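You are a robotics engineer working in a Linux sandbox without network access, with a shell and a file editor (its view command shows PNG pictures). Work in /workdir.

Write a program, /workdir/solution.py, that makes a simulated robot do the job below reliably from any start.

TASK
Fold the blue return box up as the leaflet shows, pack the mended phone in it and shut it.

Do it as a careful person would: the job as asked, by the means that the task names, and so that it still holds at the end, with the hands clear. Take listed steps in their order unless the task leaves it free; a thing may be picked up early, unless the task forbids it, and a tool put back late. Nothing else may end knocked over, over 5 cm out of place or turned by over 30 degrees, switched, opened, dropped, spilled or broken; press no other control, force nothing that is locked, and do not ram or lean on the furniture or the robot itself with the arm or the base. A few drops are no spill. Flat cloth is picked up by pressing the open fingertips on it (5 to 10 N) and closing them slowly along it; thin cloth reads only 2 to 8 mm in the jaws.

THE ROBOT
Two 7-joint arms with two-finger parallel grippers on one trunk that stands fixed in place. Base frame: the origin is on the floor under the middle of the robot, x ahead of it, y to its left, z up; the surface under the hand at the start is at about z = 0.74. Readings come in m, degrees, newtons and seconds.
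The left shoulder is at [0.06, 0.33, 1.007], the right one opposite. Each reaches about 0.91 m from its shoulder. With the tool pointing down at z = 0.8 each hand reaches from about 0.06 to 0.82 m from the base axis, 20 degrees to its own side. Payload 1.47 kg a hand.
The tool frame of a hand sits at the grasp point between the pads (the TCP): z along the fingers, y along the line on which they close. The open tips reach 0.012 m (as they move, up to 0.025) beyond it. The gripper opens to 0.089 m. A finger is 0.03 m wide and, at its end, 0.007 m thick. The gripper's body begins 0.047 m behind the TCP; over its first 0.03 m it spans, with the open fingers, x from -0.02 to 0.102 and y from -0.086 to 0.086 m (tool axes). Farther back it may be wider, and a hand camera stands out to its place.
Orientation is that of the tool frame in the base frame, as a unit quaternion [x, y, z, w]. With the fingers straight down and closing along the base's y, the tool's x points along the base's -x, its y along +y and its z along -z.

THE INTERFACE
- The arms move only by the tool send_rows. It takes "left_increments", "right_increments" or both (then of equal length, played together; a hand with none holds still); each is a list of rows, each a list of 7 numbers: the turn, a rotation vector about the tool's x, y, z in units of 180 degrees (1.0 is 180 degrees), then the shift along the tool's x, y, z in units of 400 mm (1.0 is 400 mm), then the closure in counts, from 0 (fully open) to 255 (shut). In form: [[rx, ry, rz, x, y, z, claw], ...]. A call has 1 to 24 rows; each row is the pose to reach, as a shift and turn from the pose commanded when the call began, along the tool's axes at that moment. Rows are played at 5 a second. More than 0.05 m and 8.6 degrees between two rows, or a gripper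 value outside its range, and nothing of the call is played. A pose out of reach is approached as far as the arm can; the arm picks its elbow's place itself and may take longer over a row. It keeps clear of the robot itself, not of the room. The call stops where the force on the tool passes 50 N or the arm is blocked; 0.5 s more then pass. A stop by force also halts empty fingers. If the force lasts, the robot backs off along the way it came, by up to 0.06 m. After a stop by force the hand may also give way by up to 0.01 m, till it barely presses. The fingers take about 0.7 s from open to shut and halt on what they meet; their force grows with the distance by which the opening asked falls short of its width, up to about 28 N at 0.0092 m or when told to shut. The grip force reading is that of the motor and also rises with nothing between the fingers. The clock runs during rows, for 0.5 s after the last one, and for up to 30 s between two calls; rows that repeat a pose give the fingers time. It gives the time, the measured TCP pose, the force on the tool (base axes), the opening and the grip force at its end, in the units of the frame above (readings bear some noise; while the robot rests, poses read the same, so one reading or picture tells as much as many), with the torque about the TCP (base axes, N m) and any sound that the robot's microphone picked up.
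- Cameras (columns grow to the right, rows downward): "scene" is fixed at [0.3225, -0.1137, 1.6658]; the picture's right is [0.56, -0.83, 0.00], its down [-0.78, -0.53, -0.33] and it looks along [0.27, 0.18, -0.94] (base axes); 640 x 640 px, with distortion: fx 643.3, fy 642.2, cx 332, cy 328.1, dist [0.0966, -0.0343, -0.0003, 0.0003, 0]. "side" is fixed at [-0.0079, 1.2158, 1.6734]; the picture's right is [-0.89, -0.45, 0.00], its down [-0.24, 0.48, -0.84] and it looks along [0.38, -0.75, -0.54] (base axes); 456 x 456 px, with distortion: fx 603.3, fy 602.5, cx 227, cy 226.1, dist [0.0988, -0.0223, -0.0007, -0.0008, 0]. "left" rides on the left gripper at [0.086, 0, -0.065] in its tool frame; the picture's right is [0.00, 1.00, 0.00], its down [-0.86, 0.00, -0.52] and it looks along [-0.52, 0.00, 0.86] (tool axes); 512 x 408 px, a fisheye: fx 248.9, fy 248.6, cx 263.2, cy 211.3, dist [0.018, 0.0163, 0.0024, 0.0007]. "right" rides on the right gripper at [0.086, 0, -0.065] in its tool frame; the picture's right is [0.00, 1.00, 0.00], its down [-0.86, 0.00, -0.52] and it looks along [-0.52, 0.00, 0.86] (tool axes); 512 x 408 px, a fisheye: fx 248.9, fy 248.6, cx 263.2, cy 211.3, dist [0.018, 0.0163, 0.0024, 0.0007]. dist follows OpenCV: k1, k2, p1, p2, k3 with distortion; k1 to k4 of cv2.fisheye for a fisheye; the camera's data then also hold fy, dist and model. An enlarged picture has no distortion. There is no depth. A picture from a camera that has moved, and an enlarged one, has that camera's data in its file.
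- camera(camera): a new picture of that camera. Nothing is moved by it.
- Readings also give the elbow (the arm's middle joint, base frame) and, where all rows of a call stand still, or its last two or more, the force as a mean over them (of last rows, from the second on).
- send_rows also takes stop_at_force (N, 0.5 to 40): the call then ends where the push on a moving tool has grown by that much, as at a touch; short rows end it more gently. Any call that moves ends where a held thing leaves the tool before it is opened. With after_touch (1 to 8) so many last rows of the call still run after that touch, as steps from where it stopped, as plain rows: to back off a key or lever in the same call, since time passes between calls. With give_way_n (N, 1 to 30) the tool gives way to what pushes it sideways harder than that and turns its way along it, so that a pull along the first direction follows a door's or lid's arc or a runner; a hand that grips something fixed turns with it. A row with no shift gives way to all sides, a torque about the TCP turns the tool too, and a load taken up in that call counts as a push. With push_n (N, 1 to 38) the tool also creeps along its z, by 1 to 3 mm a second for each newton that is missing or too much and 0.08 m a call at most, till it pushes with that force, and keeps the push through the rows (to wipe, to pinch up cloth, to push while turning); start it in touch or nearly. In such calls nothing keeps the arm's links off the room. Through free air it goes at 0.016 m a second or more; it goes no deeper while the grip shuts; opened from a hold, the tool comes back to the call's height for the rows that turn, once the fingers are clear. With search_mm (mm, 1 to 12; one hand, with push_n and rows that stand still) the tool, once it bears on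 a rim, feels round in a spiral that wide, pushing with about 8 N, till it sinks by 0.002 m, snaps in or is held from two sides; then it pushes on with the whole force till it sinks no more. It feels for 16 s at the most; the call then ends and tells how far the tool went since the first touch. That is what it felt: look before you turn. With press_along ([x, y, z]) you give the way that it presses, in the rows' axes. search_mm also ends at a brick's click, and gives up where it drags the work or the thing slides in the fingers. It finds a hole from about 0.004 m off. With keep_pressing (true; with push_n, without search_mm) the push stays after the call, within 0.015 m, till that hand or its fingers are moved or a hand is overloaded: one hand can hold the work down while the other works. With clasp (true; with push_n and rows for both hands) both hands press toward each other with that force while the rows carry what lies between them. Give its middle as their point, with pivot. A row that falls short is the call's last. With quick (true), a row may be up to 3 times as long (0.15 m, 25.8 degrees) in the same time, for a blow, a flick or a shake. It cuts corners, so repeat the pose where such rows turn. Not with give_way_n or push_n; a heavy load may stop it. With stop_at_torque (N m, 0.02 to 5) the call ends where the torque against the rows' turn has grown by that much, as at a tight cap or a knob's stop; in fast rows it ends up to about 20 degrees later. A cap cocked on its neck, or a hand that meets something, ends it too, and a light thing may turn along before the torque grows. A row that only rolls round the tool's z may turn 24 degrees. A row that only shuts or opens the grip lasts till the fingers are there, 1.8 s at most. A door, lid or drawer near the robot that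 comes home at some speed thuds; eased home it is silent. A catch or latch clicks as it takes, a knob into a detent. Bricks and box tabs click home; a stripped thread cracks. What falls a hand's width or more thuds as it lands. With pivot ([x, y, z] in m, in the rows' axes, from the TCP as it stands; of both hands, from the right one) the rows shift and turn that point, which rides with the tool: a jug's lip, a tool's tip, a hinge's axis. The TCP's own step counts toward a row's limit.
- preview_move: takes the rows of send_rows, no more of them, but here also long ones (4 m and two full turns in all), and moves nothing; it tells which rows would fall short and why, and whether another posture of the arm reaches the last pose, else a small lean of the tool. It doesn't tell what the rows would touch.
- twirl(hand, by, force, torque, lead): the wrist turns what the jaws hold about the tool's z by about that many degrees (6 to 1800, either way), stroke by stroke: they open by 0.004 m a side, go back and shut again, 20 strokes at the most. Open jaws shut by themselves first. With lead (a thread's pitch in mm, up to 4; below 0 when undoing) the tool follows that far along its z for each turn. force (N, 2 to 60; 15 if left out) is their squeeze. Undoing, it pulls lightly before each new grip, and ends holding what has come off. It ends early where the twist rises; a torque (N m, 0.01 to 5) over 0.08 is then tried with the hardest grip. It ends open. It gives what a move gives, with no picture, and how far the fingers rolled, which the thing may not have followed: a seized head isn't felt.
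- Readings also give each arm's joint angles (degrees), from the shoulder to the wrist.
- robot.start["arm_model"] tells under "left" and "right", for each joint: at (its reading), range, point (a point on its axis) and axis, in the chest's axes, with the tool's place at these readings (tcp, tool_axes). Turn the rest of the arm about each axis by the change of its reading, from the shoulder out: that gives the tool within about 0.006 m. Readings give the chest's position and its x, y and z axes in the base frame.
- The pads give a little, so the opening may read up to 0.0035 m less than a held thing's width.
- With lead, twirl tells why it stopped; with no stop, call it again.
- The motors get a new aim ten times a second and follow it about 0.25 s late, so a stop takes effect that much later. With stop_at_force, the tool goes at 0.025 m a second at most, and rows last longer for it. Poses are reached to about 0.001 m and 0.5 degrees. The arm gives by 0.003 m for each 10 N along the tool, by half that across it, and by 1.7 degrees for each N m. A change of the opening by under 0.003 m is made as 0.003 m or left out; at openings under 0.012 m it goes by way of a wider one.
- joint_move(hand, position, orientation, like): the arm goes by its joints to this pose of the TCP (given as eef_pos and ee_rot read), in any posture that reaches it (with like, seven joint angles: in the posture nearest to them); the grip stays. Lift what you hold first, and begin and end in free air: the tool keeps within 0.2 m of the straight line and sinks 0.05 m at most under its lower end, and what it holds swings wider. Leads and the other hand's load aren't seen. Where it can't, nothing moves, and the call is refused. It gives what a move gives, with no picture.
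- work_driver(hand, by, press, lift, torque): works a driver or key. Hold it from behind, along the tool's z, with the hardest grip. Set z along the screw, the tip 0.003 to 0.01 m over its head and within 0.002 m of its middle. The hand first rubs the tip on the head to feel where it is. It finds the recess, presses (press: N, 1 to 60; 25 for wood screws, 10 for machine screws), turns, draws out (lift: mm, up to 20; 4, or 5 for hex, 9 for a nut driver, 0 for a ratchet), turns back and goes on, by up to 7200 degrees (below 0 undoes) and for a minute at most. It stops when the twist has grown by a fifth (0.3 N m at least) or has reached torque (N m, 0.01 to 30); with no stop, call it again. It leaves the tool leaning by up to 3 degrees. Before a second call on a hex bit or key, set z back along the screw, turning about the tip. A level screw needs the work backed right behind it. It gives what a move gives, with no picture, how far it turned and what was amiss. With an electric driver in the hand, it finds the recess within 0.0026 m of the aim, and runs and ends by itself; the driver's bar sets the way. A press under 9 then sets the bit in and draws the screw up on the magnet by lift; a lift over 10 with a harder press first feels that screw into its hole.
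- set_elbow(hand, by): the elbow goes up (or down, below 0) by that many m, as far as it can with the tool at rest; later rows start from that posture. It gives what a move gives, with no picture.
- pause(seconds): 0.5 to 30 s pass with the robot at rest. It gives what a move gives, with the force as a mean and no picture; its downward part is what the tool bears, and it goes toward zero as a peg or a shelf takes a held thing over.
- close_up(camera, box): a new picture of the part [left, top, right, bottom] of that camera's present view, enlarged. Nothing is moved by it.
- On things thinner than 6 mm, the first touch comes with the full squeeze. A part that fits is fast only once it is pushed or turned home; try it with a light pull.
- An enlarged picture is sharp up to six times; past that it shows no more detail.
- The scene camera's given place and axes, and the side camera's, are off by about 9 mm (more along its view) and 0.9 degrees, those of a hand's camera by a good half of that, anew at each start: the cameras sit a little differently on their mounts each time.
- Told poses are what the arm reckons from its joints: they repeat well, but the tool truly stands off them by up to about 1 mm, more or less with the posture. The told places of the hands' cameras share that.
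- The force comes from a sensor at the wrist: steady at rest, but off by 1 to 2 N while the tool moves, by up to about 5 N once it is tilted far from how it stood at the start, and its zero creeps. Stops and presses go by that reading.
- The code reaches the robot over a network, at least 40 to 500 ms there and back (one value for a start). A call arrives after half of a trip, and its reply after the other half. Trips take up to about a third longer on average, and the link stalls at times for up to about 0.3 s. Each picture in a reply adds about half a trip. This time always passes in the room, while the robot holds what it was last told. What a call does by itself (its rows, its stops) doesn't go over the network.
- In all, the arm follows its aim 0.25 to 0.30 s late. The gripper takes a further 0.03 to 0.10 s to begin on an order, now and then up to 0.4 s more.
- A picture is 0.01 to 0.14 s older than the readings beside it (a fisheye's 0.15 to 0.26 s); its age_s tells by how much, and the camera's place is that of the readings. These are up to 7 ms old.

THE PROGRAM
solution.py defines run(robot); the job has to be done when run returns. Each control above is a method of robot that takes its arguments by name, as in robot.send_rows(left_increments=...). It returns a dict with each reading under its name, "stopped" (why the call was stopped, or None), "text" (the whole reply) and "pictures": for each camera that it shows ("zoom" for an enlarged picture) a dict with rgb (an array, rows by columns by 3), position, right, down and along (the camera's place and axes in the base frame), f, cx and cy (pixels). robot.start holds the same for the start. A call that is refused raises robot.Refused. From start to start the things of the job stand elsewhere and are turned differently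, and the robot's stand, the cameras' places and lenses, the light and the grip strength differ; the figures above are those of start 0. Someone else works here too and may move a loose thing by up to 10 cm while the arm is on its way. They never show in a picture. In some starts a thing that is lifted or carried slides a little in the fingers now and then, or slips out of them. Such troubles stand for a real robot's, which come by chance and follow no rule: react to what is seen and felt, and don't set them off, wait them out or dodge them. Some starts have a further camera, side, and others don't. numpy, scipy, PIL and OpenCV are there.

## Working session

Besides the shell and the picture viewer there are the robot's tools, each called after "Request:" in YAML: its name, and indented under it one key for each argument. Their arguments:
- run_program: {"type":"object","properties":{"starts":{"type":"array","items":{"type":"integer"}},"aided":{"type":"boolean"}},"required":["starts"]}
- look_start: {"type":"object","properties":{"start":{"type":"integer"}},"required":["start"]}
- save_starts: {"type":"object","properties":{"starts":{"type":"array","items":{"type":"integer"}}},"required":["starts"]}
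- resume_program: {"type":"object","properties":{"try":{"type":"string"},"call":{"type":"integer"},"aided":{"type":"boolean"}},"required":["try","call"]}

Start 0 reads:
time: 0.0
left_eef_pos: [0.4417, 0.1387, 1.0377]
left_ee_rot: [0.0, 1.0, 0.0, 0.0]
left_ft_force: [0.0, 0.0, 0.0]
left_torque: [0.0, 0.0, 0.0]
left_gripper_width: 0.0888
left_finger_force: 0.0
left_joint angles: [42.7, -10.4, -14.8, 116.1, -2.7, 74.1, -151.0]
left_elbow: [0.0672, 0.342, 1.3039]
right_eef_pos: [0.5403, -0.2176, 0.98]
right_ee_rot: [0.0, 1.0, 0.0, 0.0]
right_ft_force: [0.0, 0.0, 0.0]
right_torque: [0.0, 0.0, 0.0]
right_gripper_width: 0.0888
right_finger_force: 0.0
right_joint angles: [0.8, 4.1, 12.8, 110.0, -1.0, 66.0, -166.1]
right_elbow: [0.132, -0.317, 1.2961]
chest position: [0.0001, 0.0001, 1.0071]
chest axes: [[1.0, 0.0, 0.0], [0.0, 1.0, 0.0], [0.0, 0.0, 1.0]]
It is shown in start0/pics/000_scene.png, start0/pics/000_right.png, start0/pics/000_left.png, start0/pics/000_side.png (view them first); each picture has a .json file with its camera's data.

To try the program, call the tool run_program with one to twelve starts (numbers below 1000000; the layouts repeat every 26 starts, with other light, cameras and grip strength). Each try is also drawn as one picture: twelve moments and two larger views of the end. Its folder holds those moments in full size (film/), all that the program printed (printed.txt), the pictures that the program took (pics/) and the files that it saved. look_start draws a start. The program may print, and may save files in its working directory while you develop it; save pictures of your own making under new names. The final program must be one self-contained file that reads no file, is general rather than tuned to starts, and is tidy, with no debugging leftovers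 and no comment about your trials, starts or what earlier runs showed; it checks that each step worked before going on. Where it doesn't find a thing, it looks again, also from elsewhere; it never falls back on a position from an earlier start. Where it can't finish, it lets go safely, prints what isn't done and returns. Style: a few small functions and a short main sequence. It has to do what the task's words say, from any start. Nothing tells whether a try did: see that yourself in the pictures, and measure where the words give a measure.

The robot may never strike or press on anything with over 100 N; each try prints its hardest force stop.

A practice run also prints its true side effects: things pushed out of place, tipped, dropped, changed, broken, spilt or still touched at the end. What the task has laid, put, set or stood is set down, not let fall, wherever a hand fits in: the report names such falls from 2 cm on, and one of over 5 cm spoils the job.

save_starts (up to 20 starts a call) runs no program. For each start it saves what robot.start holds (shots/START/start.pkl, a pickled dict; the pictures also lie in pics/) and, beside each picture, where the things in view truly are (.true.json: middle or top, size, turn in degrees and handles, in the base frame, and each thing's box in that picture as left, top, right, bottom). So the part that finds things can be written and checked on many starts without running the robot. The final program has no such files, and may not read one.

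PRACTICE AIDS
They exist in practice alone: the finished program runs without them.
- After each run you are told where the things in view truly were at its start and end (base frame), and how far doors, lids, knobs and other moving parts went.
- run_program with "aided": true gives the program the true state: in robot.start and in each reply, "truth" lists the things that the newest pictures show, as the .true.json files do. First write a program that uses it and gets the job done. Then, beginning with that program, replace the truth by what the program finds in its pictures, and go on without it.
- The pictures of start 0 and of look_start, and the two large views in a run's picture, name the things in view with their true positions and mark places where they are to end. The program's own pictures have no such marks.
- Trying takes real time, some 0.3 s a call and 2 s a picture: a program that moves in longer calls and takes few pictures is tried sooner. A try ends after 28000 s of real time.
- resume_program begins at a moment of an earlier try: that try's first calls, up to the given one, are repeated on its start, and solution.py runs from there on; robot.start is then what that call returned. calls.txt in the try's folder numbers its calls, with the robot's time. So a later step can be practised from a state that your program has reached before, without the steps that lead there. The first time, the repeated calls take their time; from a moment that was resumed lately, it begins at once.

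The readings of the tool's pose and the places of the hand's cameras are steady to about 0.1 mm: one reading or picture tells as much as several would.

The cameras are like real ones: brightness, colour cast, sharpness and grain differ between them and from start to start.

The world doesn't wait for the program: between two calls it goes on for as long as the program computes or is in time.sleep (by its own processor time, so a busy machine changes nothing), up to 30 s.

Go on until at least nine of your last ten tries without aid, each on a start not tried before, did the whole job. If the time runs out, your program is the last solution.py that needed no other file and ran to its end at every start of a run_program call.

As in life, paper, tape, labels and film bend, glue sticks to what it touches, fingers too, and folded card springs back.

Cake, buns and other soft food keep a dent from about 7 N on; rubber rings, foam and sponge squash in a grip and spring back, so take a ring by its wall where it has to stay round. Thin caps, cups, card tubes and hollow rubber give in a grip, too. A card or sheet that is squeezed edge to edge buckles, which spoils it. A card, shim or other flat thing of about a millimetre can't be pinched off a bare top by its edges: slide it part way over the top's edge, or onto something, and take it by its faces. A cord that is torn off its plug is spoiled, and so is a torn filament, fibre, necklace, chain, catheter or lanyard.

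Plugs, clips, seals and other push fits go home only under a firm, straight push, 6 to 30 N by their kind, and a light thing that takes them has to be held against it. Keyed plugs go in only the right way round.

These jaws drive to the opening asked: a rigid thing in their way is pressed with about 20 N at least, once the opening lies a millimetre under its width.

```bash
cd /workdir; ls -laR . | head -60; for f in start0/pics/*.json; do echo $f; cat $f; echo; done; nproc; free -g; python3 -c "import cv2, numpy, scipy; print(cv2.__version__, numpy.__version__, scipy.__version__)"
```

```text
.:
total 16
drwxr-xr-x  4 agent agent 4096 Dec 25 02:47 .
drwxr-xr-x 22 root  root  4096 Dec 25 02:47 ..
drwxr-xr-x  2 agent agent 4096 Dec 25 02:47 pics
drwxr-xr-x  3 agent agent 4096 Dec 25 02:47 start0

./pics:
total 8
drwxr-xr-x 2 agent agent 4096 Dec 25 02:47 .
drwxr-xr-x 4 agent agent 4096 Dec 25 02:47 ..

./start0:
total 12
drwxr-xr-x 3 agent agent 4096 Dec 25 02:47 .
drwxr-xr-x 4 agent agent 4096 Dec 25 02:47 ..
drwxr-xr-x 2 agent agent 4096 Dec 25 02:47 pics

./start0/pics:
total 1428
drwxr-xr-x 2 agent agent   4096 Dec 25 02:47 .
drwxr-xr-x 3 agent agent   4096 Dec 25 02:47 ..
-rw-r--r-- 1 agent agent    269 Jan  1  1970 000_left.json
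-rw-r--r-- 1 agent agent 283767 Jan  1  1970 000_left.png
-rw-r--r-- 1 agent agent    271 Jan  1  1970 000_right.json
-rw-r--r-- 1 agent agent 268414 Jan  1  1970 000_right.png
-rw-r--r-- 1 agent agent    277 Jan  1  1970 000_scene.json
-rw-r--r-- 1 agent agent 580001 Jan  1  1970 000_scene.png
-rw-r--r-- 1 agent agent    277 Jan  1  1970 000_side.json
-rw-r--r-- 1 agent agent 297346 Jan  1  1970 000_side.png
start0/pics/000_left.json
{"position": [0.3561, 0.1392, 1.102], "right": [-0.0011, 1.0, -0.0004], "down": [0.8561, 0.0012, 0.5167], "along": [0.5167, 0.0002, -0.8561], "f": 248.9, "cx": 263.2, "cy": 211.3, "fy": 248.6, "dist": [0.018, 0.0163, 0.0024, 0.0007], "model": "fisheye", "age_s": 0.208}
start0/pics/000_right.json
{"position": [0.4547, -0.2174, 1.0452], "right": [-0.0007, 1.0, -0.0002], "down": [0.8556, 0.0007, 0.5176], "along": [0.5176, 0.0002, -0.8556], "f": 248.9, "cx": 263.2, "cy": 211.3, "fy": 248.6, "dist": [0.018, 0.0163, 0.0024, 0.0007], "model": "fisheye", "age_s": 0.176}
start0/pics/000_scene.json
{"position": [0.3225, -0.1137, 1.6658], "right": [0.5579, -0.8299, 0.0], "down": [-0.7839, -0.527, -0.3281], "along": [0.2723, 0.1831, -0.9446], "f": 643.3, "cx": 332.0, "cy": 328.1, "fy": 642.2, "dist": [0.0966, -0.0343, -0.0003, 0.0003, 0], "model": "radial", "age_s": 0.119}
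start0/pics/000_side.json
{"position": [-0.0079, 1.2158, 1.6734], "right": [-0.894, -0.4481, 0.0], "down": [-0.241, 0.4809, -0.843], "along": [0.3777, -0.7537, -0.5379], "f": 603.3, "cx": 227.0, "cy": 226.1, "fy": 602.5, "dist": [0.0988, -0.0223, -0.0007, -0.0008, 0], "model": "radial", "age_s": 0.091}
2
               total        used        free      shared  buff/cache   available
Mem:               3           0           3           0           0           3
Swap:              0           0           0
4.12.0 2.3.5 1.16.1
```

View /workdir/start0/pics/000_scene.png

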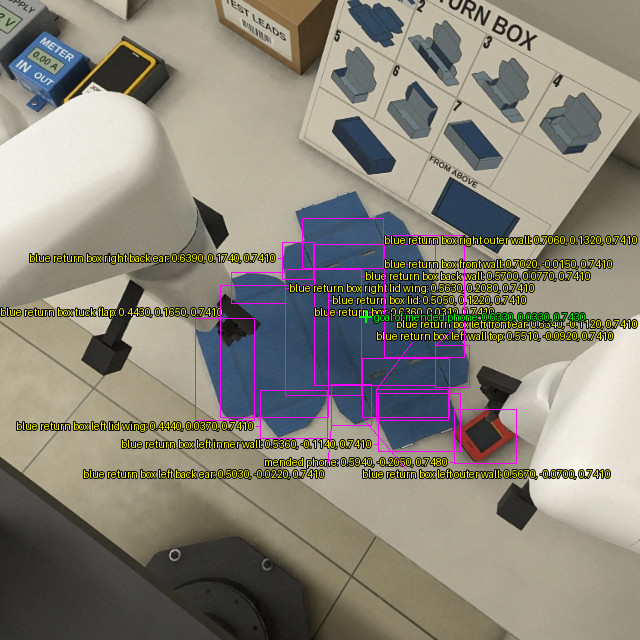

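View /workdir/start0/pics/000_right.png

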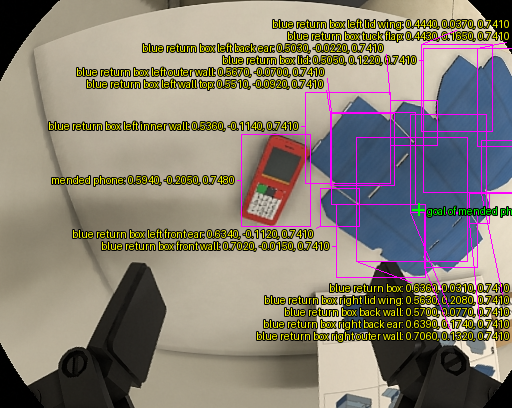

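View /workdir/start0/pics/000_left.png

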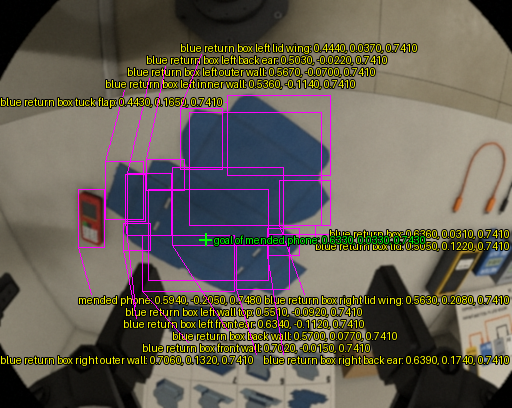

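View /workdir/start0/pics/000_side.png

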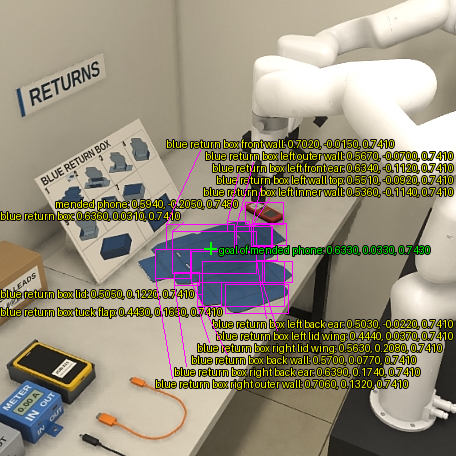

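Request:
save_starts:
  starts: [0,1,2,3,4,5,6,7,8,9,10,11,12,13,14,15,16,17,18,19]

```text
shots/0: start.pkl, pics/000_scene.true.json, pics/000_right.true.json, pics/000_left.true.json, pics/000_side.true.json
shots/1: start.pkl, pics/000_scene.true.json, pics/000_right.true.json, pics/000_left.true.json, pics/000_side.true.json
shots/2: start.pkl, pics/000_scene.true.json, pics/000_right.true.json, pics/000_left.true.json, pics/000_side.true.json
shots/3: start.pkl, pics/000_scene.true.json, pics/000_right.true.json, pics/000_left.true.json, pics/000_side.true.json
shots/4: start.pkl, pics/000_scene.true.json, pics/000_right.true.json, pics/000_left.true.json, pics/000_side.true.json
shots/5: start.pkl, pics/000_scene.true.json, pics/000_right.true.json, pics/000_left.true.json, pics/000_side.true.json
shots/6: start.pkl, pics/000_scene.true.json, pics/000_right.true.json, pics/000_left.true.json, pics/000_side.true.json
shots/7: start.pkl, pics/000_scene.true.json, pics/000_right.true.json, pics/000_left.true.json, pics/000_side.true.json
shots/8: start.pkl, pics/000_scene.true.json, pics/000_right.true.json, pics/000_left.true.json, pics/000_side.true.json
shots/9: start.pkl, pics/000_scene.true.json, pics/000_right.true.json, pics/000_left.true.json, pics/000_side.true.json
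shots/10: start.pkl, pics/000_scene.true.json, pics/000_right.true.json, pics/000_left.true.json, pics/000_side.true.json
shots/11: start.pkl, pics/000_scene.true.json, pics/000_right.true.json, pics/000_left.true.json, pics/000_side.true.json
shots/12: start.pkl, pics/000_scene.true.json, pics/000_right.true.json, pics/000_left.true.json, pics/000_side.true.json
shots/13: start.pkl, pics/000_scene.true.json, pics/000_right.true.json, pics/000_left.true.json, pics/000_side.true.json
shots/14: start.pkl, pics/000_scene.true.json, pics/000_right.true.json, pics/000_left.true.json, pics/000_side.true.json
shots/15: start.pkl, pics/000_scene.true.json, pics/000_right.true.json, pics/000_left.true.json, pics/000_side.true.json
shots/16: start.pkl, pics/000_scene.true.json, pics/000_right.true.json, pics/000_left.true.json, pics/000_side.true.json
shots/17: start.pkl, pics/000_scene.true.json, pics/000_right.true.json, pics/000_left.true.json, pics/000_side.true.json
shots/18: start.pkl, pics/000_scene.true.json, pics/000_right.true.json, pics/000_left.true.json, pics/000_side.true.json
shots/19: start.pkl, pics/000_scene.true.json, pics/000_right.true.json, pics/000_left.true.json, pics/000_side.true.json
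```

Request:
save_starts:
  starts: [20,21,22,23,24,25]

```text
shots/20: start.pkl, pics/000_scene.true.json, pics/000_right.true.json, pics/000_left.true.json, pics/000_side.true.json
shots/21: start.pkl, pics/000_scene.true.json, pics/000_right.true.json, pics/000_left.true.json, pics/000_side.true.json
shots/22: start.pkl, pics/000_scene.true.json, pics/000_right.true.json, pics/000_left.true.json, pics/000_side.true.json
shots/23: start.pkl, pics/000_scene.true.json, pics/000_right.true.json, pics/000_left.true.json, pics/000_side.true.json
shots/24: start.pkl, pics/000_scene.true.json, pics/000_right.true.json, pics/000_left.true.json, pics/000_side.true.json
shots/25: start.pkl, pics/000_scene.true.json, pics/000_right.true.json, pics/000_left.true.json, pics/000_side.true.json
```

```bash
cd /workdir; ls shots/0 shots/0/pics; cat shots/0/pics/000_scene.true.json; echo; python3 -c "
import pickle
s=pickle.load(open('shots/0/start.pkl','rb'))
for k,v in s.items():
    if k=='pictures':
        for c,p in v.items(): print(c,{a:(b.shape if a=='rgb' else b) for a,b in p.items()})
    else: print(k,v)
"
```

```text
shots/0:
pics
start.pkl

shots/0/pics:
000_left.json
000_left.png
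000_left.true.json
000_right.json
000_right.png
000_right.true.json
000_scene.json
000_scene.png
000_scene.true.json
000_side.json
000_side.png
000_side.true.json
{"time_s": 0.0, "things": [{"name": "blue return box", "centre": [0.636, 0.031, 0.741], "size": [0.196, 0.113, 0.003], "yaw": 55.0, "tilt": 0, "foot_top_z": [0.74, 0.743], "box": [314, 244, 435, 385]}, {"name": "mended phone", "centre": [0.594, -0.205, 0.748], "size": [0.05, 0.118, 0.017], "yaw": 69.0, "tilt": 0, "foot_top_z": [0.74, 0.757], "box": [454, 409, 516, 463]}, {"name": "blue return box inside", "top": [0.633, 0.033, 0.743], "size": [0.152, 0.086], "yaw": 55.0}, {"name": "blue return box left inner wall", "centre": [0.536, -0.114, 0.741], "handles": [[0.527, -0.127, 0.741]], "moves": "turns", "axis": [-0.82, 0.57, 0.0], "pivot": [0.549, -0.095, 0.741], "now": 0.0, "shut_open": [90.0, 0.0], "box": [378, 393, 460, 451]}, {"name": "blue return box left wall top", "centre": [0.551, -0.092, 0.741], "moves": "turns", "axis": [-0.82, 0.57, 0.0], "pivot": [0.553, -0.089, 0.741], "now": 0.0, "shut_open": [90.0, 0.0], "box": [376, 389, 448, 420]}, {"name": "blue return box left front ear", "centre": [0.634, -0.112, 0.741], "handles": [[0.619, -0.126, 0.741]], "moves": "turns", "axis": [-0.82, 0.57, 0.0], "pivot": [0.649, -0.093, 0.741], "now": -0.0, "shut_open": [90.0, 0.0], "box": [435, 345, 469, 387]}, {"name": "blue return box left outer wall", "centre": [0.567, -0.07, 0.741], "moves": "turns", "axis": [-0.82, 0.57, 0.0], "pivot": [0.58, -0.05, 0.741], "now": 0.0, "shut_open": [90.0, 0.0], "box": [362, 358, 449, 417]}, {"name": "blue return box tuck flap", "centre": [0.443, 0.165, 0.741], "handles": [[0.433, 0.172, 0.741]], "moves": "turns", "axis": [0.57, 0.82, 0.0], "pivot": [0.46, 0.153, 0.741], "now": -0.0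, "shut_open": [90.0, 0.0], "box": [195, 318, 254, 420]}, {"name": "blue return box lid", "centre": [0.505, 0.122, 0.741], "moves": "turns", "axis": [0.57, 0.82, 0.0], "pivot": [0.55, 0.09, 0.741], "now": -0.0, "shut_open": [90.0, 0.0], "box": [220, 285, 328, 417]}, {"name": "blue return box left back ear", "centre": [0.503, -0.022, 0.741], "handles": [[0.495, -0.041, 0.741]], "moves": "turns", "axis": [-0.82, 0.57, 0.0], "pivot": [0.516, -0.001, 0.741], "now": 0.0, "shut_open": [90.0, 0.0], "box": [331, 384, 371, 425]}, {"name": "blue return box left lid wing", "centre": [0.444, 0.037, 0.741], "handles": [[0.426, 0.033, 0.741]], "moves": "turns", "axis": [-0.82, 0.57, 0.0], "pivot": [0.457, 0.049, 0.741], "now": 0.0, "shut_open": [90.0, 0.0], "box": [260, 390, 327, 438]}, {"name": "blue return box right lid wing", "centre": [0.563, 0.208, 0.741], "handles": [[0.56, 0.227, 0.741]], "moves": "turns", "axis": [0.82, -0.57, 0.0], "pivot": [0.556, 0.192, 0.741], "now": 0.0, "shut_open": [90.0, 0.0], "box": [231, 272, 285, 303]}, {"name": "blue return box back wall", "centre": [0.57, 0.077, 0.741], "moves": "turns", "axis": [0.57, 0.82, 0.0], "pivot": [0.59, 0.063, 0.741], "now": -0.0, "shut_open": [90.0, 0.0], "box": [285, 269, 361, 395]}, {"name": "blue return box front wall", "centre": [0.702, -0.015, 0.741], "moves": "turns", "axis": [-0.57, -0.82, 0.0], "pivot": [0.683, -0.001, 0.741], "now": 0.0, "shut_open": [90.0, 0.0], "box": [384, 235, 464, 357]}, {"name": "blue return box right back ear", "centre": [0.639, 0.174, 0.741], "handles": [[0.654, 0.189, 0.741]], "moves": "turns", "axis": [0.82, -0.57, 0.0], "pivot": [0.623, 0.155, 0.741], "now": 0.0, "shut_open": [90.0, 0.0], "box": [282, 242, 313, 279]}, {"name": "blue return box right outer wall", "centre": [0.706, 0.132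, 0.741], "moves": "turns", "axis": [0.82, -0.57, 0.0], "pivot": [0.692, 0.112, 0.741], "now": 0.0, "shut_open": [90.0, 0.0], "box": [302, 218, 383, 268]}]}
stopped None
text time: 0.0
left_eef_pos: [0.4417, 0.1387, 1.0377]
left_ee_rot: [0.0, 1.0, 0.0, 0.0]
left_ft_force: [0.0, 0.0, 0.0]
left_torque: [0.0, 0.0, 0.0]
left_gripper_width: 0.0888
left_finger_force: 0.0
left_joint angles: [42.7, -10.4, -14.8, 116.1, -2.7, 74.1, -151.0]
left_elbow: [0.0672, 0.342, 1.3039]
right_eef_pos: [0.5403, -0.2176, 0.98]
right_ee_rot: [0.0, 1.0, 0.0, 0.0]
right_ft_force: [0.0, 0.0, 0.0]
right_torque: [0.0, 0.0, 0.0]
right_gripper_width: 0.0888
right_finger_force: 0.0
right_joint angles: [0.8, 4.1, 12.8, 110.0, -1.0, 66.0, -166.1]
right_elbow: [0.132, -0.317, 1.2961]
chest position: [0.0001, 0.0001, 1.0071]
chest axes: [[1.0, 0.0, 0.0], [0.0, 1.0, 0.0], [0.0, 0.0, 1.0]]
time 0.0
left_eef_pos [0.4417, 0.1387, 1.0377]
left_ee_rot [0.0, 1.0, 0.0, 0.0]
left_ft_force [0.0, 0.0, 0.0]
left_torque [0.0, 0.0, 0.0]
left_gripper_width 0.0888
left_finger_force 0.0
left_joint angles [42.7, -10.4, -14.8, 116.1, -2.7, 74.1, -151.0]
left_elbow [0.0672, 0.342, 1.3039]
right_eef_pos [0.5403, -0.2176, 0.98]
right_ee_rot [0.0, 1.0, 0.0, 0.0]
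right_ft_force [0.0, 0.0, 0.0]
right_torque [0.0, 0.0, 0.0]
right_gripper_width 0.0888
right_finger_force 0.0
right_joint angles [0.8, 4.1, 12.8, 110.0, -1.0, 66.0, -166.1]
right_elbow [0.132, -0.317, 1.2961]
chest position [0.0001, 0.0001, 1.0071]
chest axes [[1.0, 0.0, 0.0], [0.0, 1.0, 0.0], [0.0, 0.0, 1.0]]
scene {'position': array([ 0.3225, -0.1137,  1.6658]), 'right': array([ 0.5579, -0.8299,  0.    ]), 'down': array([-0.7839, -0.527 , -0.3281]), 'along': array([ 0.2723,  0.1831, -0.9446]), 'f': 643.3, 'cx': 332.0, 'cy': 328.1, 'fy': 642.2, 'dist': array([ 0.0966, -0.0343, -0.0003,  0.0003,  0.    ]), 'model': 'radial', 'age_s': 0.119, 'rgb': (640, 640, 3)}
right {'position': array([ 0.4547, -0.2174,  1.0452]), 'right': array([-7.e-04,  1.e+00, -2.e-04]), 'down': array([8.556e-01, 7.000e-04, 5.176e-01]), 'along': array([ 5.176e-01,  2.000e-04, -8.556e-01]), 'f': 248.9, 'cx': 263.2, 'cy': 211.3, 'fy': 248.6, 'dist': array([0.018 , 0.0163, 0.0024, 0.0007]), 'model': 'fisheye', 'age_s': 0.176, 'rgb': (408, 512, 3)}
left {'position': array([0.3561, 0.1392, 1.102 ]), 'right': array([-1.1e-03,  1.0e+00, -4.0e-04]), 'down': array([0.8561, 0.0012, 0.5167]), 'along': array([ 5.167e-01,  2.000e-04, -8.561e-01]), 'f': 248.9, 'cx': 263.2, 'cy': 211.3, 'fy': 248.6, 'dist': array([0.018 , 0.0163, 0.0024, 0.0007]), 'model': 'fisheye', 'age_s': 0.208, 'rgb': (408, 512, 3)}
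side {'position': array([-0.0079,  1.2158,  1.6734]), 'right': array([-0.894 , -0.4481,  0.    ]), 'down': array([-0.241 ,  0.4809, -0.843 ]), 'along': array([ 0.3777, -0.7537, -0.5379]), 'f': 603.3, 'cx': 227.0, 'cy': 226.1, 'fy': 602.5, 'dist': array([ 0.0988, -0.0223, -0.0007, -0.0008,  0.    ]), 'model': 'radial', 'age_s': 0.091, 'rgb': (456, 456, 3)}
arm_model {'left': {'at': [42.74, -10.44, -14.76, 116.09, -2.75, 74.06, -150.99], 'range': [[-175.0, 175.0], [-116.0, 118.0], [-175.0, 175.0], [-3.0, 181.0], [-175.0, 175.0], [-95.0, 178.0], [-175.0, 175.0]], 'point': [[0.06, 0.33, 0.0], [0.06, 0.33, 0.0], [0.021, 0.366, 0.2882], [0.0668, 0.342, 0.2973], [0.3753, 0.1755, 0.2775], [0.3753, 0.1755, 0.2775], [0.4417, 0.1387, 0.1804]], 'axis': [[0.0, 0.0, -1.0], [0.6786, 0.7345, 0.0], [0.133, -0.1229, -0.9835], [0.4721, 0.8803, -0.0462], [-0.8411, 0.4655, 0.2752], [0.4842, 0.8749, -0.0001], [0.0006, -0.0003, 1.0]], 'slides': [False, False, False, False, False, False, False], 'tcp': [0.4416, 0.1387, 0.0307], 'tool_axes': [[-1.0, -0.0009, 0.0006], [-0.0009, 1.0, 0.0003], [-0.0006, 0.0003, -1.0]]}, 'right': {'at': [0.79, 4.11, 12.77, 110.03, -0.98, 65.95, -166.11], 'range': [[-175.0, 175.0], [-116.0, 118.0], [-175.0, 175.0], [-3.0, 181.0], [-175.0, 175.0], [-95.0, 178.0], [-175.0, 175.0]], 'point': [[0.06, -0.33, 0.0], [0.06, -0.33, 0.0], [0.081, -0.3297, 0.2922], [0.1319, -0.3174, 0.2886], [0.4665, -0.2359, 0.2199], [0.4665, -0.2359, 0.2199], [0.5403, -0.2175, 0.1229]], 'axis': [[0.0, 0.0, 1.0], [-0.0137, 0.9999, 0.0], [0.0716, 0.001, 0.9974], [-0.2337, 0.9722, 0.0158], [0.8865, 0.2198, -0.4073], [-0.2405, 0.9706, 0.0002], [0.0002, 0.0002, -1.0]], 'slides': [False, False, False, False, False, False, False], 'tcp': [0.5403, -0.2175, -0.0269], 'tool_axes': [[-1.0, -0.0004, -0.0002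], [-0.0004, 1.0, 0.0002], [0.0002, 0.0002, -1.0]]}}
```

View /workdir/shots/0/pics/000_scene.png

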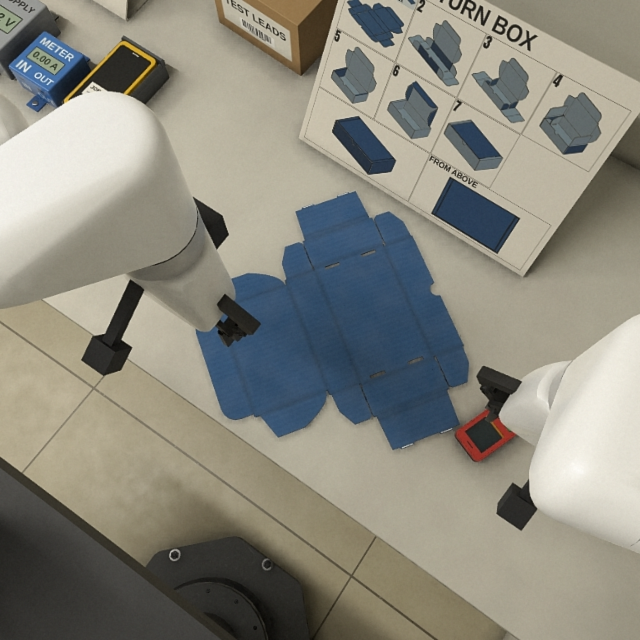

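```bash
cd /workdir; mkdir -p dev; python3 -c "
import cv2, numpy as np
for k,(a,b) in enumerate([(0,9),(9,18),(18,26)]):
    ims=[]
    for i in range(a,b):
        im=cv2.imread(f'shots/{i}/pics/000_scene.png'); im=cv2.resize(im,(560,560),interpolation=cv2.INTER_AREA)
        cv2.putText(im,str(i),(10,40),0,1.2,(0,0,255),3); ims.append(im)
    while len(ims)<9: ims.append(np.zeros_like(ims[0]))
    cv2.imwrite(f'dev/all{k}.png',np.vstack([np.hstack(ims[j*3:j*3+3]) for j in range(3)]))
"
python3 - <<'E'
import json,glob,pickle,numpy as np
for i in range(26):
    T={}
    for f in glob.glob(f'/workdir/shots/{i}/pics/*.true.json'):
        for t in json.load(open(f))['things']: T[t['name']]=t
    s=pickle.load(open(f'/workdir/shots/{i}/start.pkl','rb'))
    b=T['blue return box']; p=T.get('mended phone',{})
    lid=T.get('blue return box lid')
    d=np.array(lid['centre'][:2])-b['centre'][:2]
    print(i,b['centre'],b['size'],b['yaw'],'liddir',round(np.degrees(np.arctan2(d[1],d[0]))),'| ph',p.get('centre'),p.get('size'),p.get('yaw'),T['blue return box inside']['size'],len(T), [n for n in T if 'blue' not in n and 'phone' not in n])
E
```

```text
0 [0.636, 0.031, 0.741] [0.196, 0.113, 0.003] 55.0 liddir 145 | ph [0.594, -0.205, 0.748] [0.05, 0.118, 0.017] 69.0 [0.152, 0.086] 16 []
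1 [0.574, 0.024, 0.741] [0.196, 0.113, 0.003] -54.0 liddir 36 | ph [0.724, -0.212, 0.748] [0.05, 0.118, 0.017] -66.0 [0.152, 0.086] 16 []
2 [0.541, 0.148, 0.741] [0.196, 0.113, 0.003] -156.0 liddir -66 | ph [0.435, -0.172, 0.748] [0.05, 0.118, 0.017] 141.0 [0.152, 0.086] 16 []Traceback (most recent call last):
  File "<stdin>", line 9, in <module>
TypeError: 'NoneType' object is not subscriptable
```

View /workdir/dev/all0.png

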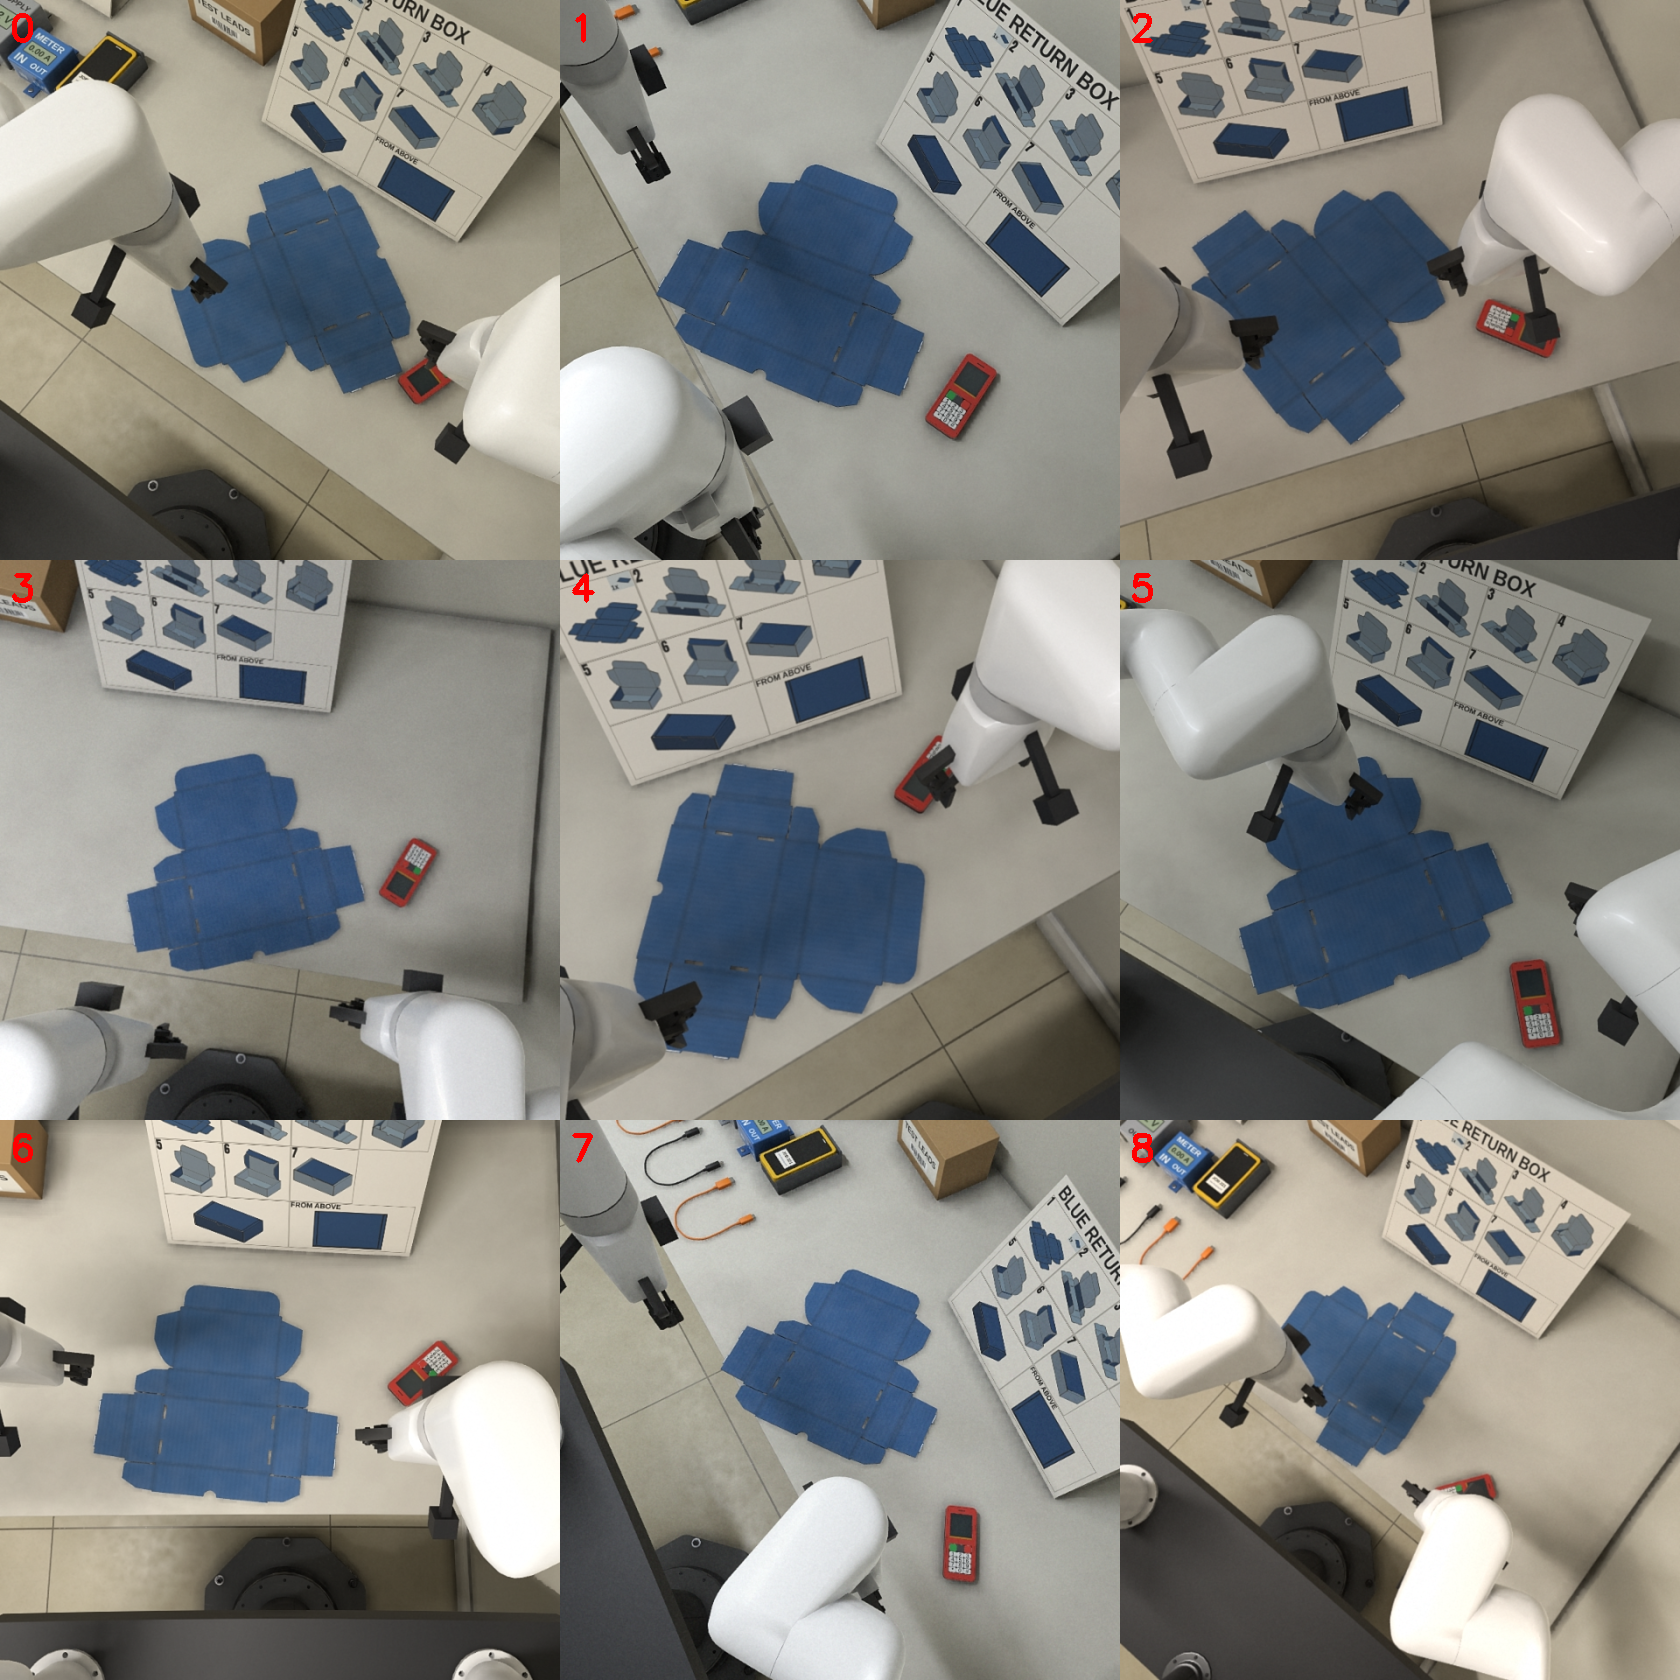

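```bash
cd /workdir; python3 - <<'E'
import json,glob,pickle,numpy as np
names=set()
for i in range(26):
    T={}
    for f in glob.glob(f'/workdir/shots/{i}/pics/*.true.json'):
        for t in json.load(open(f))['things']: T[t['name']]=t
    names|=set(T)
    s=pickle.load(open(f'/workdir/shots/{i}/start.pkl','rb'))
    b=T['blue return box']; p=T.get('mended phone',{})
    print(i,b['centre'],b['size'],b['yaw'],'| ph',p.get('centre'),p.get('yaw'),len(T), s['chest position'], list(s['pictures']), s['left_eef_pos'], s['right_eef_pos'])
print(names)
E
```

```text
0 [0.636, 0.031, 0.741] [0.196, 0.113, 0.003] 55.0 | ph [0.594, -0.205, 0.748] 69.0 16 [0.0001, 0.0001, 1.0071] ['scene', 'right', 'left', 'side'] [0.4417, 0.1387, 1.0377] [0.5403, -0.2176, 0.98]
1 [0.574, 0.024, 0.741] [0.196, 0.113, 0.003] -54.0 | ph [0.724, -0.212, 0.748] -66.0 16 [0.0001, 0.0, 1.0071] ['scene', 'right', 'left', 'side'] [0.504, 0.2276, 0.9888] [0.4246, -0.1847, 1.0753]
2 [0.541, 0.148, 0.741] [0.196, 0.113, 0.003] -156.0 | ph [0.435, -0.172, 0.748] 141.0 16 [0.0, -0.0002, 1.0071] ['scene', 'right', 'left', 'side'] [0.4128, 0.2097, 1.072] [0.4493, -0.1131, 1.0061]
3 [0.583, 0.0, 0.741] [0.196, 0.113, 0.003] -69.0 | ph [0.668, -0.271, 0.748] 66.0 15 [0.0002, -0.0001, 1.007] ['scene', 'right', 'left', 'side'] [0.3809, 0.0889, 1.0763] [0.4386, -0.2216, 1.0471]
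4 [0.599, 0.082, 0.741] [0.196, 0.113, 0.003] 142.0 | ph [0.625, -0.248, 0.748] 25.0 16 [-0.0, 0.0002, 1.007] ['scene', 'right', 'left', 'side'] [0.4108, 0.2129, 1.0661] [0.5108, -0.2085, 0.9823]
5 [0.392, -0.018, 0.741] [0.196, 0.113, 0.003] -40.0 | ph [0.392, -0.277, 0.748] -53.0 16 [-0.0001, 0.0002, 1.0071] ['scene', 'right', 'left', 'side'] [0.4544, 0.0875, 0.9764] [0.4425, -0.2987, 1.0407]
6 [0.458, 0.104, 0.741] [0.196, 0.113, 0.003] -96.0 | ph [0.56, -0.242, 0.748] 41.0 16 [-0.0, -0.0001, 1.007] ['scene', 'right', 'left', 'side'] [0.5126, 0.2843, 1.0012] [0.4271, -0.1786, 1.0124]
7 [0.566, 0.154, 0.741] [0.196, 0.113, 0.003] -55.0 | ph [0.623, -0.199, 0.748] -36.0 16 [-0.0001, -0.0, 1.0071] ['scene', 'right', 'left', 'side'] [0.388, 0.2525, 1.0822] [0.439, -0.1465, 0.9984]
8 [0.581, 0.078, 0.741] [0.196, 0.113, 0.003] 7.0 | ph [0.489, -0.203, 0.748] -126.0 16 [-0.0001, 0.0001, 1.007] ['scene', 'right', 'left', 'side'] [0.4395, 0.1451, 0.9852] [0.4227, -0.1902, 1.0099]
9 [0.54, 0.083, 0.741] [0.196, 0.113, 0.003] 2.0 | ph [0.6, -0.204, 0.748] -167.0 16 [0.0002, -0.0002, 1.0071] ['scene', 'right', 'left', 'side'] [0.4225, 0.189, 1.0384] [0.3482, -0.1797, 0.9737]
10 [0.491, 0.125, 0.741] [0.196, 0.113, 0.003] -66.0 | ph [0.527, -0.16, 0.748] 145.0 16 [-0.0, -0.0, 1.007] ['scene', 'right', 'left', 'side'] [0.4028, 0.2278, 1.068] [0.503, -0.1151, 0.974]
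11 [0.45, 0.001, 0.741] [0.196, 0.113, 0.003] -8.0 | ph [0.445, -0.247, 0.748] -170.0 16 [-0.0, 0.0, 1.0071] ['scene', 'right', 'left', 'side'] [0.4456, 0.126, 1.0012] [0.3521, -0.1722, 0.9838]
12 [0.511, -0.035, 0.741] [0.196, 0.113, 0.003] -45.0 | ph [0.466, -0.258, 0.748] 35.0 16 [-0.0002, -0.0001, 1.007] ['scene', 'right', 'left', 'side'] [0.3826, 0.0848, 1.073] [0.4, -0.2334, 1.0827]
13 [0.531, 0.088, 0.741] [0.196, 0.113, 0.003] -44.0 | ph [0.633, -0.233, 0.748] 131.0 16 [-0.0, -0.0001, 1.0071] ['scene', 'right', 'left', 'side'] [0.4201, 0.1934, 1.0159] [0.4365, -0.1538, 1.0333]
14 [0.588, 0.087, 0.741] [0.196, 0.113, 0.003] -111.0 | ph [0.635, -0.26, 0.748] 120.0 16 [-0.0002, -0.0, 1.0072] ['scene', 'right', 'left', 'side'] [0.4832, 0.227, 0.9769] [0.4382, -0.1499, 1.0487]
15 [0.684, 0.02, 0.741] [0.196, 0.113, 0.003] 62.0 | ph [0.673, -0.272, 0.748] 119.0 16 [-0.0001, 0.0002, 1.007] ['scene', 'right', 'left', 'side'] [0.4223, 0.189, 1.0142] [0.4428, -0.2233, 0.9919]
16 [0.511, -0.057, 0.741] [0.196, 0.113, 0.003] -39.0 | ph [0.599, -0.307, 0.748] -75.0 16 [-0.0001, 0.0002, 1.0068] ['scene', 'right', 'left', 'side'] [0.461, 0.0403, 0.9821] [0.3887, -0.3205, 1.0055]
17 [0.548, 0.087, 0.741] [0.196, 0.113, 0.003] -11.0 | ph [0.434, -0.169, 0.748] -131.0 16 [-0.0, -0.0, 1.0071] ['scene', 'right', 'left', 'side'] [0.4489, 0.2555, 1.0093] [0.4692, -0.2086, 0.9972]
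18 [0.489, -0.018, 0.741] [0.196, 0.113, 0.003] 134.0 | ph [0.581, -0.238, 0.748] 122.0 16 [0.0001, -0.0001, 1.0071] ['scene', 'right', 'left', 'side'] [0.3805, 0.0917, 1.082] [0.3223, -0.2218, 1.0453]
19 [0.439, -0.015, 0.741] [0.196, 0.113, 0.003] -131.0 | ph [0.414, -0.251, 0.748] -118.0 16 [-0.0, -0.0, 1.0069] ['scene', 'right', 'left', 'side'] [0.4995, 0.1066, 1.04] [0.3482, -0.1789, 0.9732]
20 [0.543, 0.037, 0.741] [0.196, 0.113, 0.003] -41.0 | ph [0.661, -0.206, 0.748] -165.0 16 [0.0001, -0.0001, 1.0071] ['scene', 'right', 'left', 'side'] [0.4457, 0.1253, 1.0325] [0.4295, -0.1717, 1.0292]
21 [0.535, -0.018, 0.741] [0.196, 0.113, 0.003] -117.0 | ph [0.637, -0.375, 0.748] 88.0 16 [0.0002, -0.0001, 1.007] ['scene', 'right', 'left', 'side'] [0.4562, 0.0784, 0.9801] [0.3764, -0.2706, 1.07]
22 [0.564, 0.123, 0.741] [0.196, 0.113, 0.003] 18.0 | ph [0.773, -0.12, 0.748] 179.0 16 [0.0, -0.0001, 1.0071] ['scene', 'right', 'left', 'side'] [0.4701, 0.2535, 0.9808] [0.4379, -0.1494, 1.0485]
23 [0.554, 0.025, 0.741] [0.196, 0.113, 0.003] -71.0 | ph [0.696, -0.209, 0.748] -135.0 16 [-0.0, 0.0001, 1.0068] ['scene', 'right', 'left', 'side'] [0.4391, 0.146, 0.985] [0.4579, -0.2542, 0.9851]
24 [0.528, 0.017, 0.741] [0.196, 0.113, 0.003] -8.0 | ph [0.418, -0.157, 0.748] 157.0 16 [-0.0, -0.0, 1.0069] ['scene', 'right', 'left', 'side'] [0.3793, 0.098, 1.0694] [0.4166, -0.2022, 1.0577]
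25 [0.57, -0.019, 0.741] [0.196, 0.113, 0.003] -18.0 | ph [0.674, -0.218, 0.748] 122.0 16 [0.0001, -0.0001, 1.0069] ['scene', 'right', 'left', 'side'] [0.5281, 0.1011, 0.9965] [0.4551, -0.2376, 1.0139]
{'blue return box back wall', 'blue return box right wall top', 'blue return box', 'blue return box front wall', 'blue return box right lid wing', 'blue return box right inner wall', 'blue return box left lid wing', 'blue return box left wall top', 'blue return box tuck flap', 'blue return box left back ear', 'blue return box right back ear', 'blue return box inside', 'blue return box left outer wall', 'blue return box lid', 'mended phone', 'blue return box left front ear', 'blue return box left inner wall', 'blue return box right front ear', 'blue return box right outer wall'}
```

View /workdir/dev/all1.png

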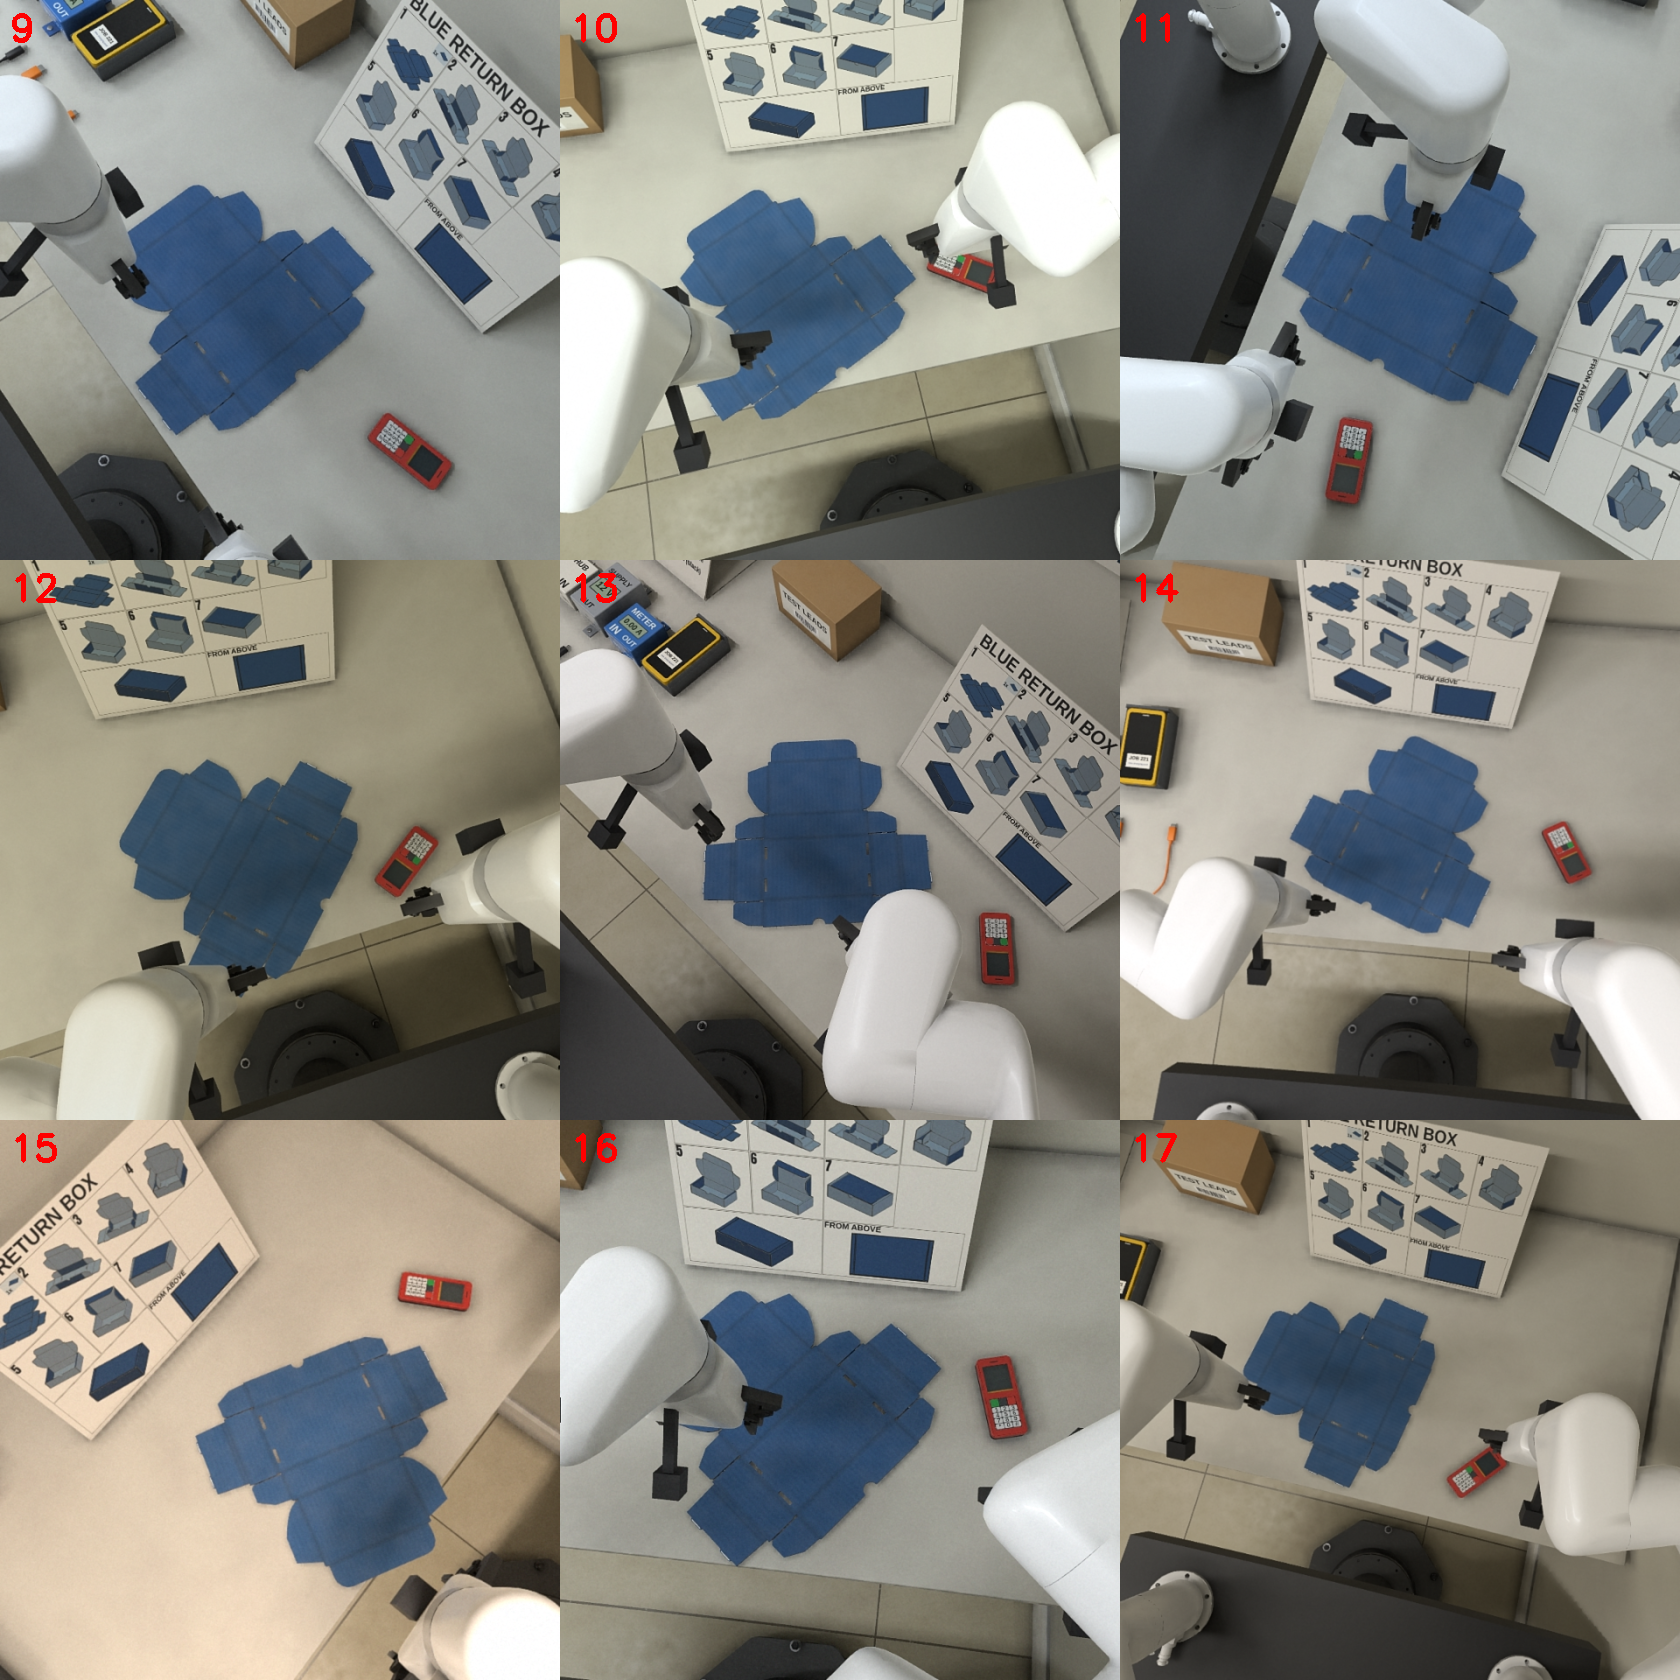

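```bash
cd /workdir; cat > solution.py <<'E'
import numpy as np, pickle
def run(robot):
    print(robot.start.keys())
    for t in robot.start.get('truth',[]): print(t)
    r=robot.close_up(camera='scene',box=[400,50,640,290])
    print(r['text']); print({k:v for k,v in r['pictures']['zoom'].items() if k!='rgb'})
    robot.close_up(camera='scene',box=[380,180,620,420])
    robot.close_up(camera='scene',box=[140,250,450,560])
    robot.close_up(camera='side',box=[0,60,240,300])
    r=robot.camera(camera='left')
    print(r['text'])
    print([m for m in dir(robot) if not m.startswith('__')])
E
```

```text
(no output)
```

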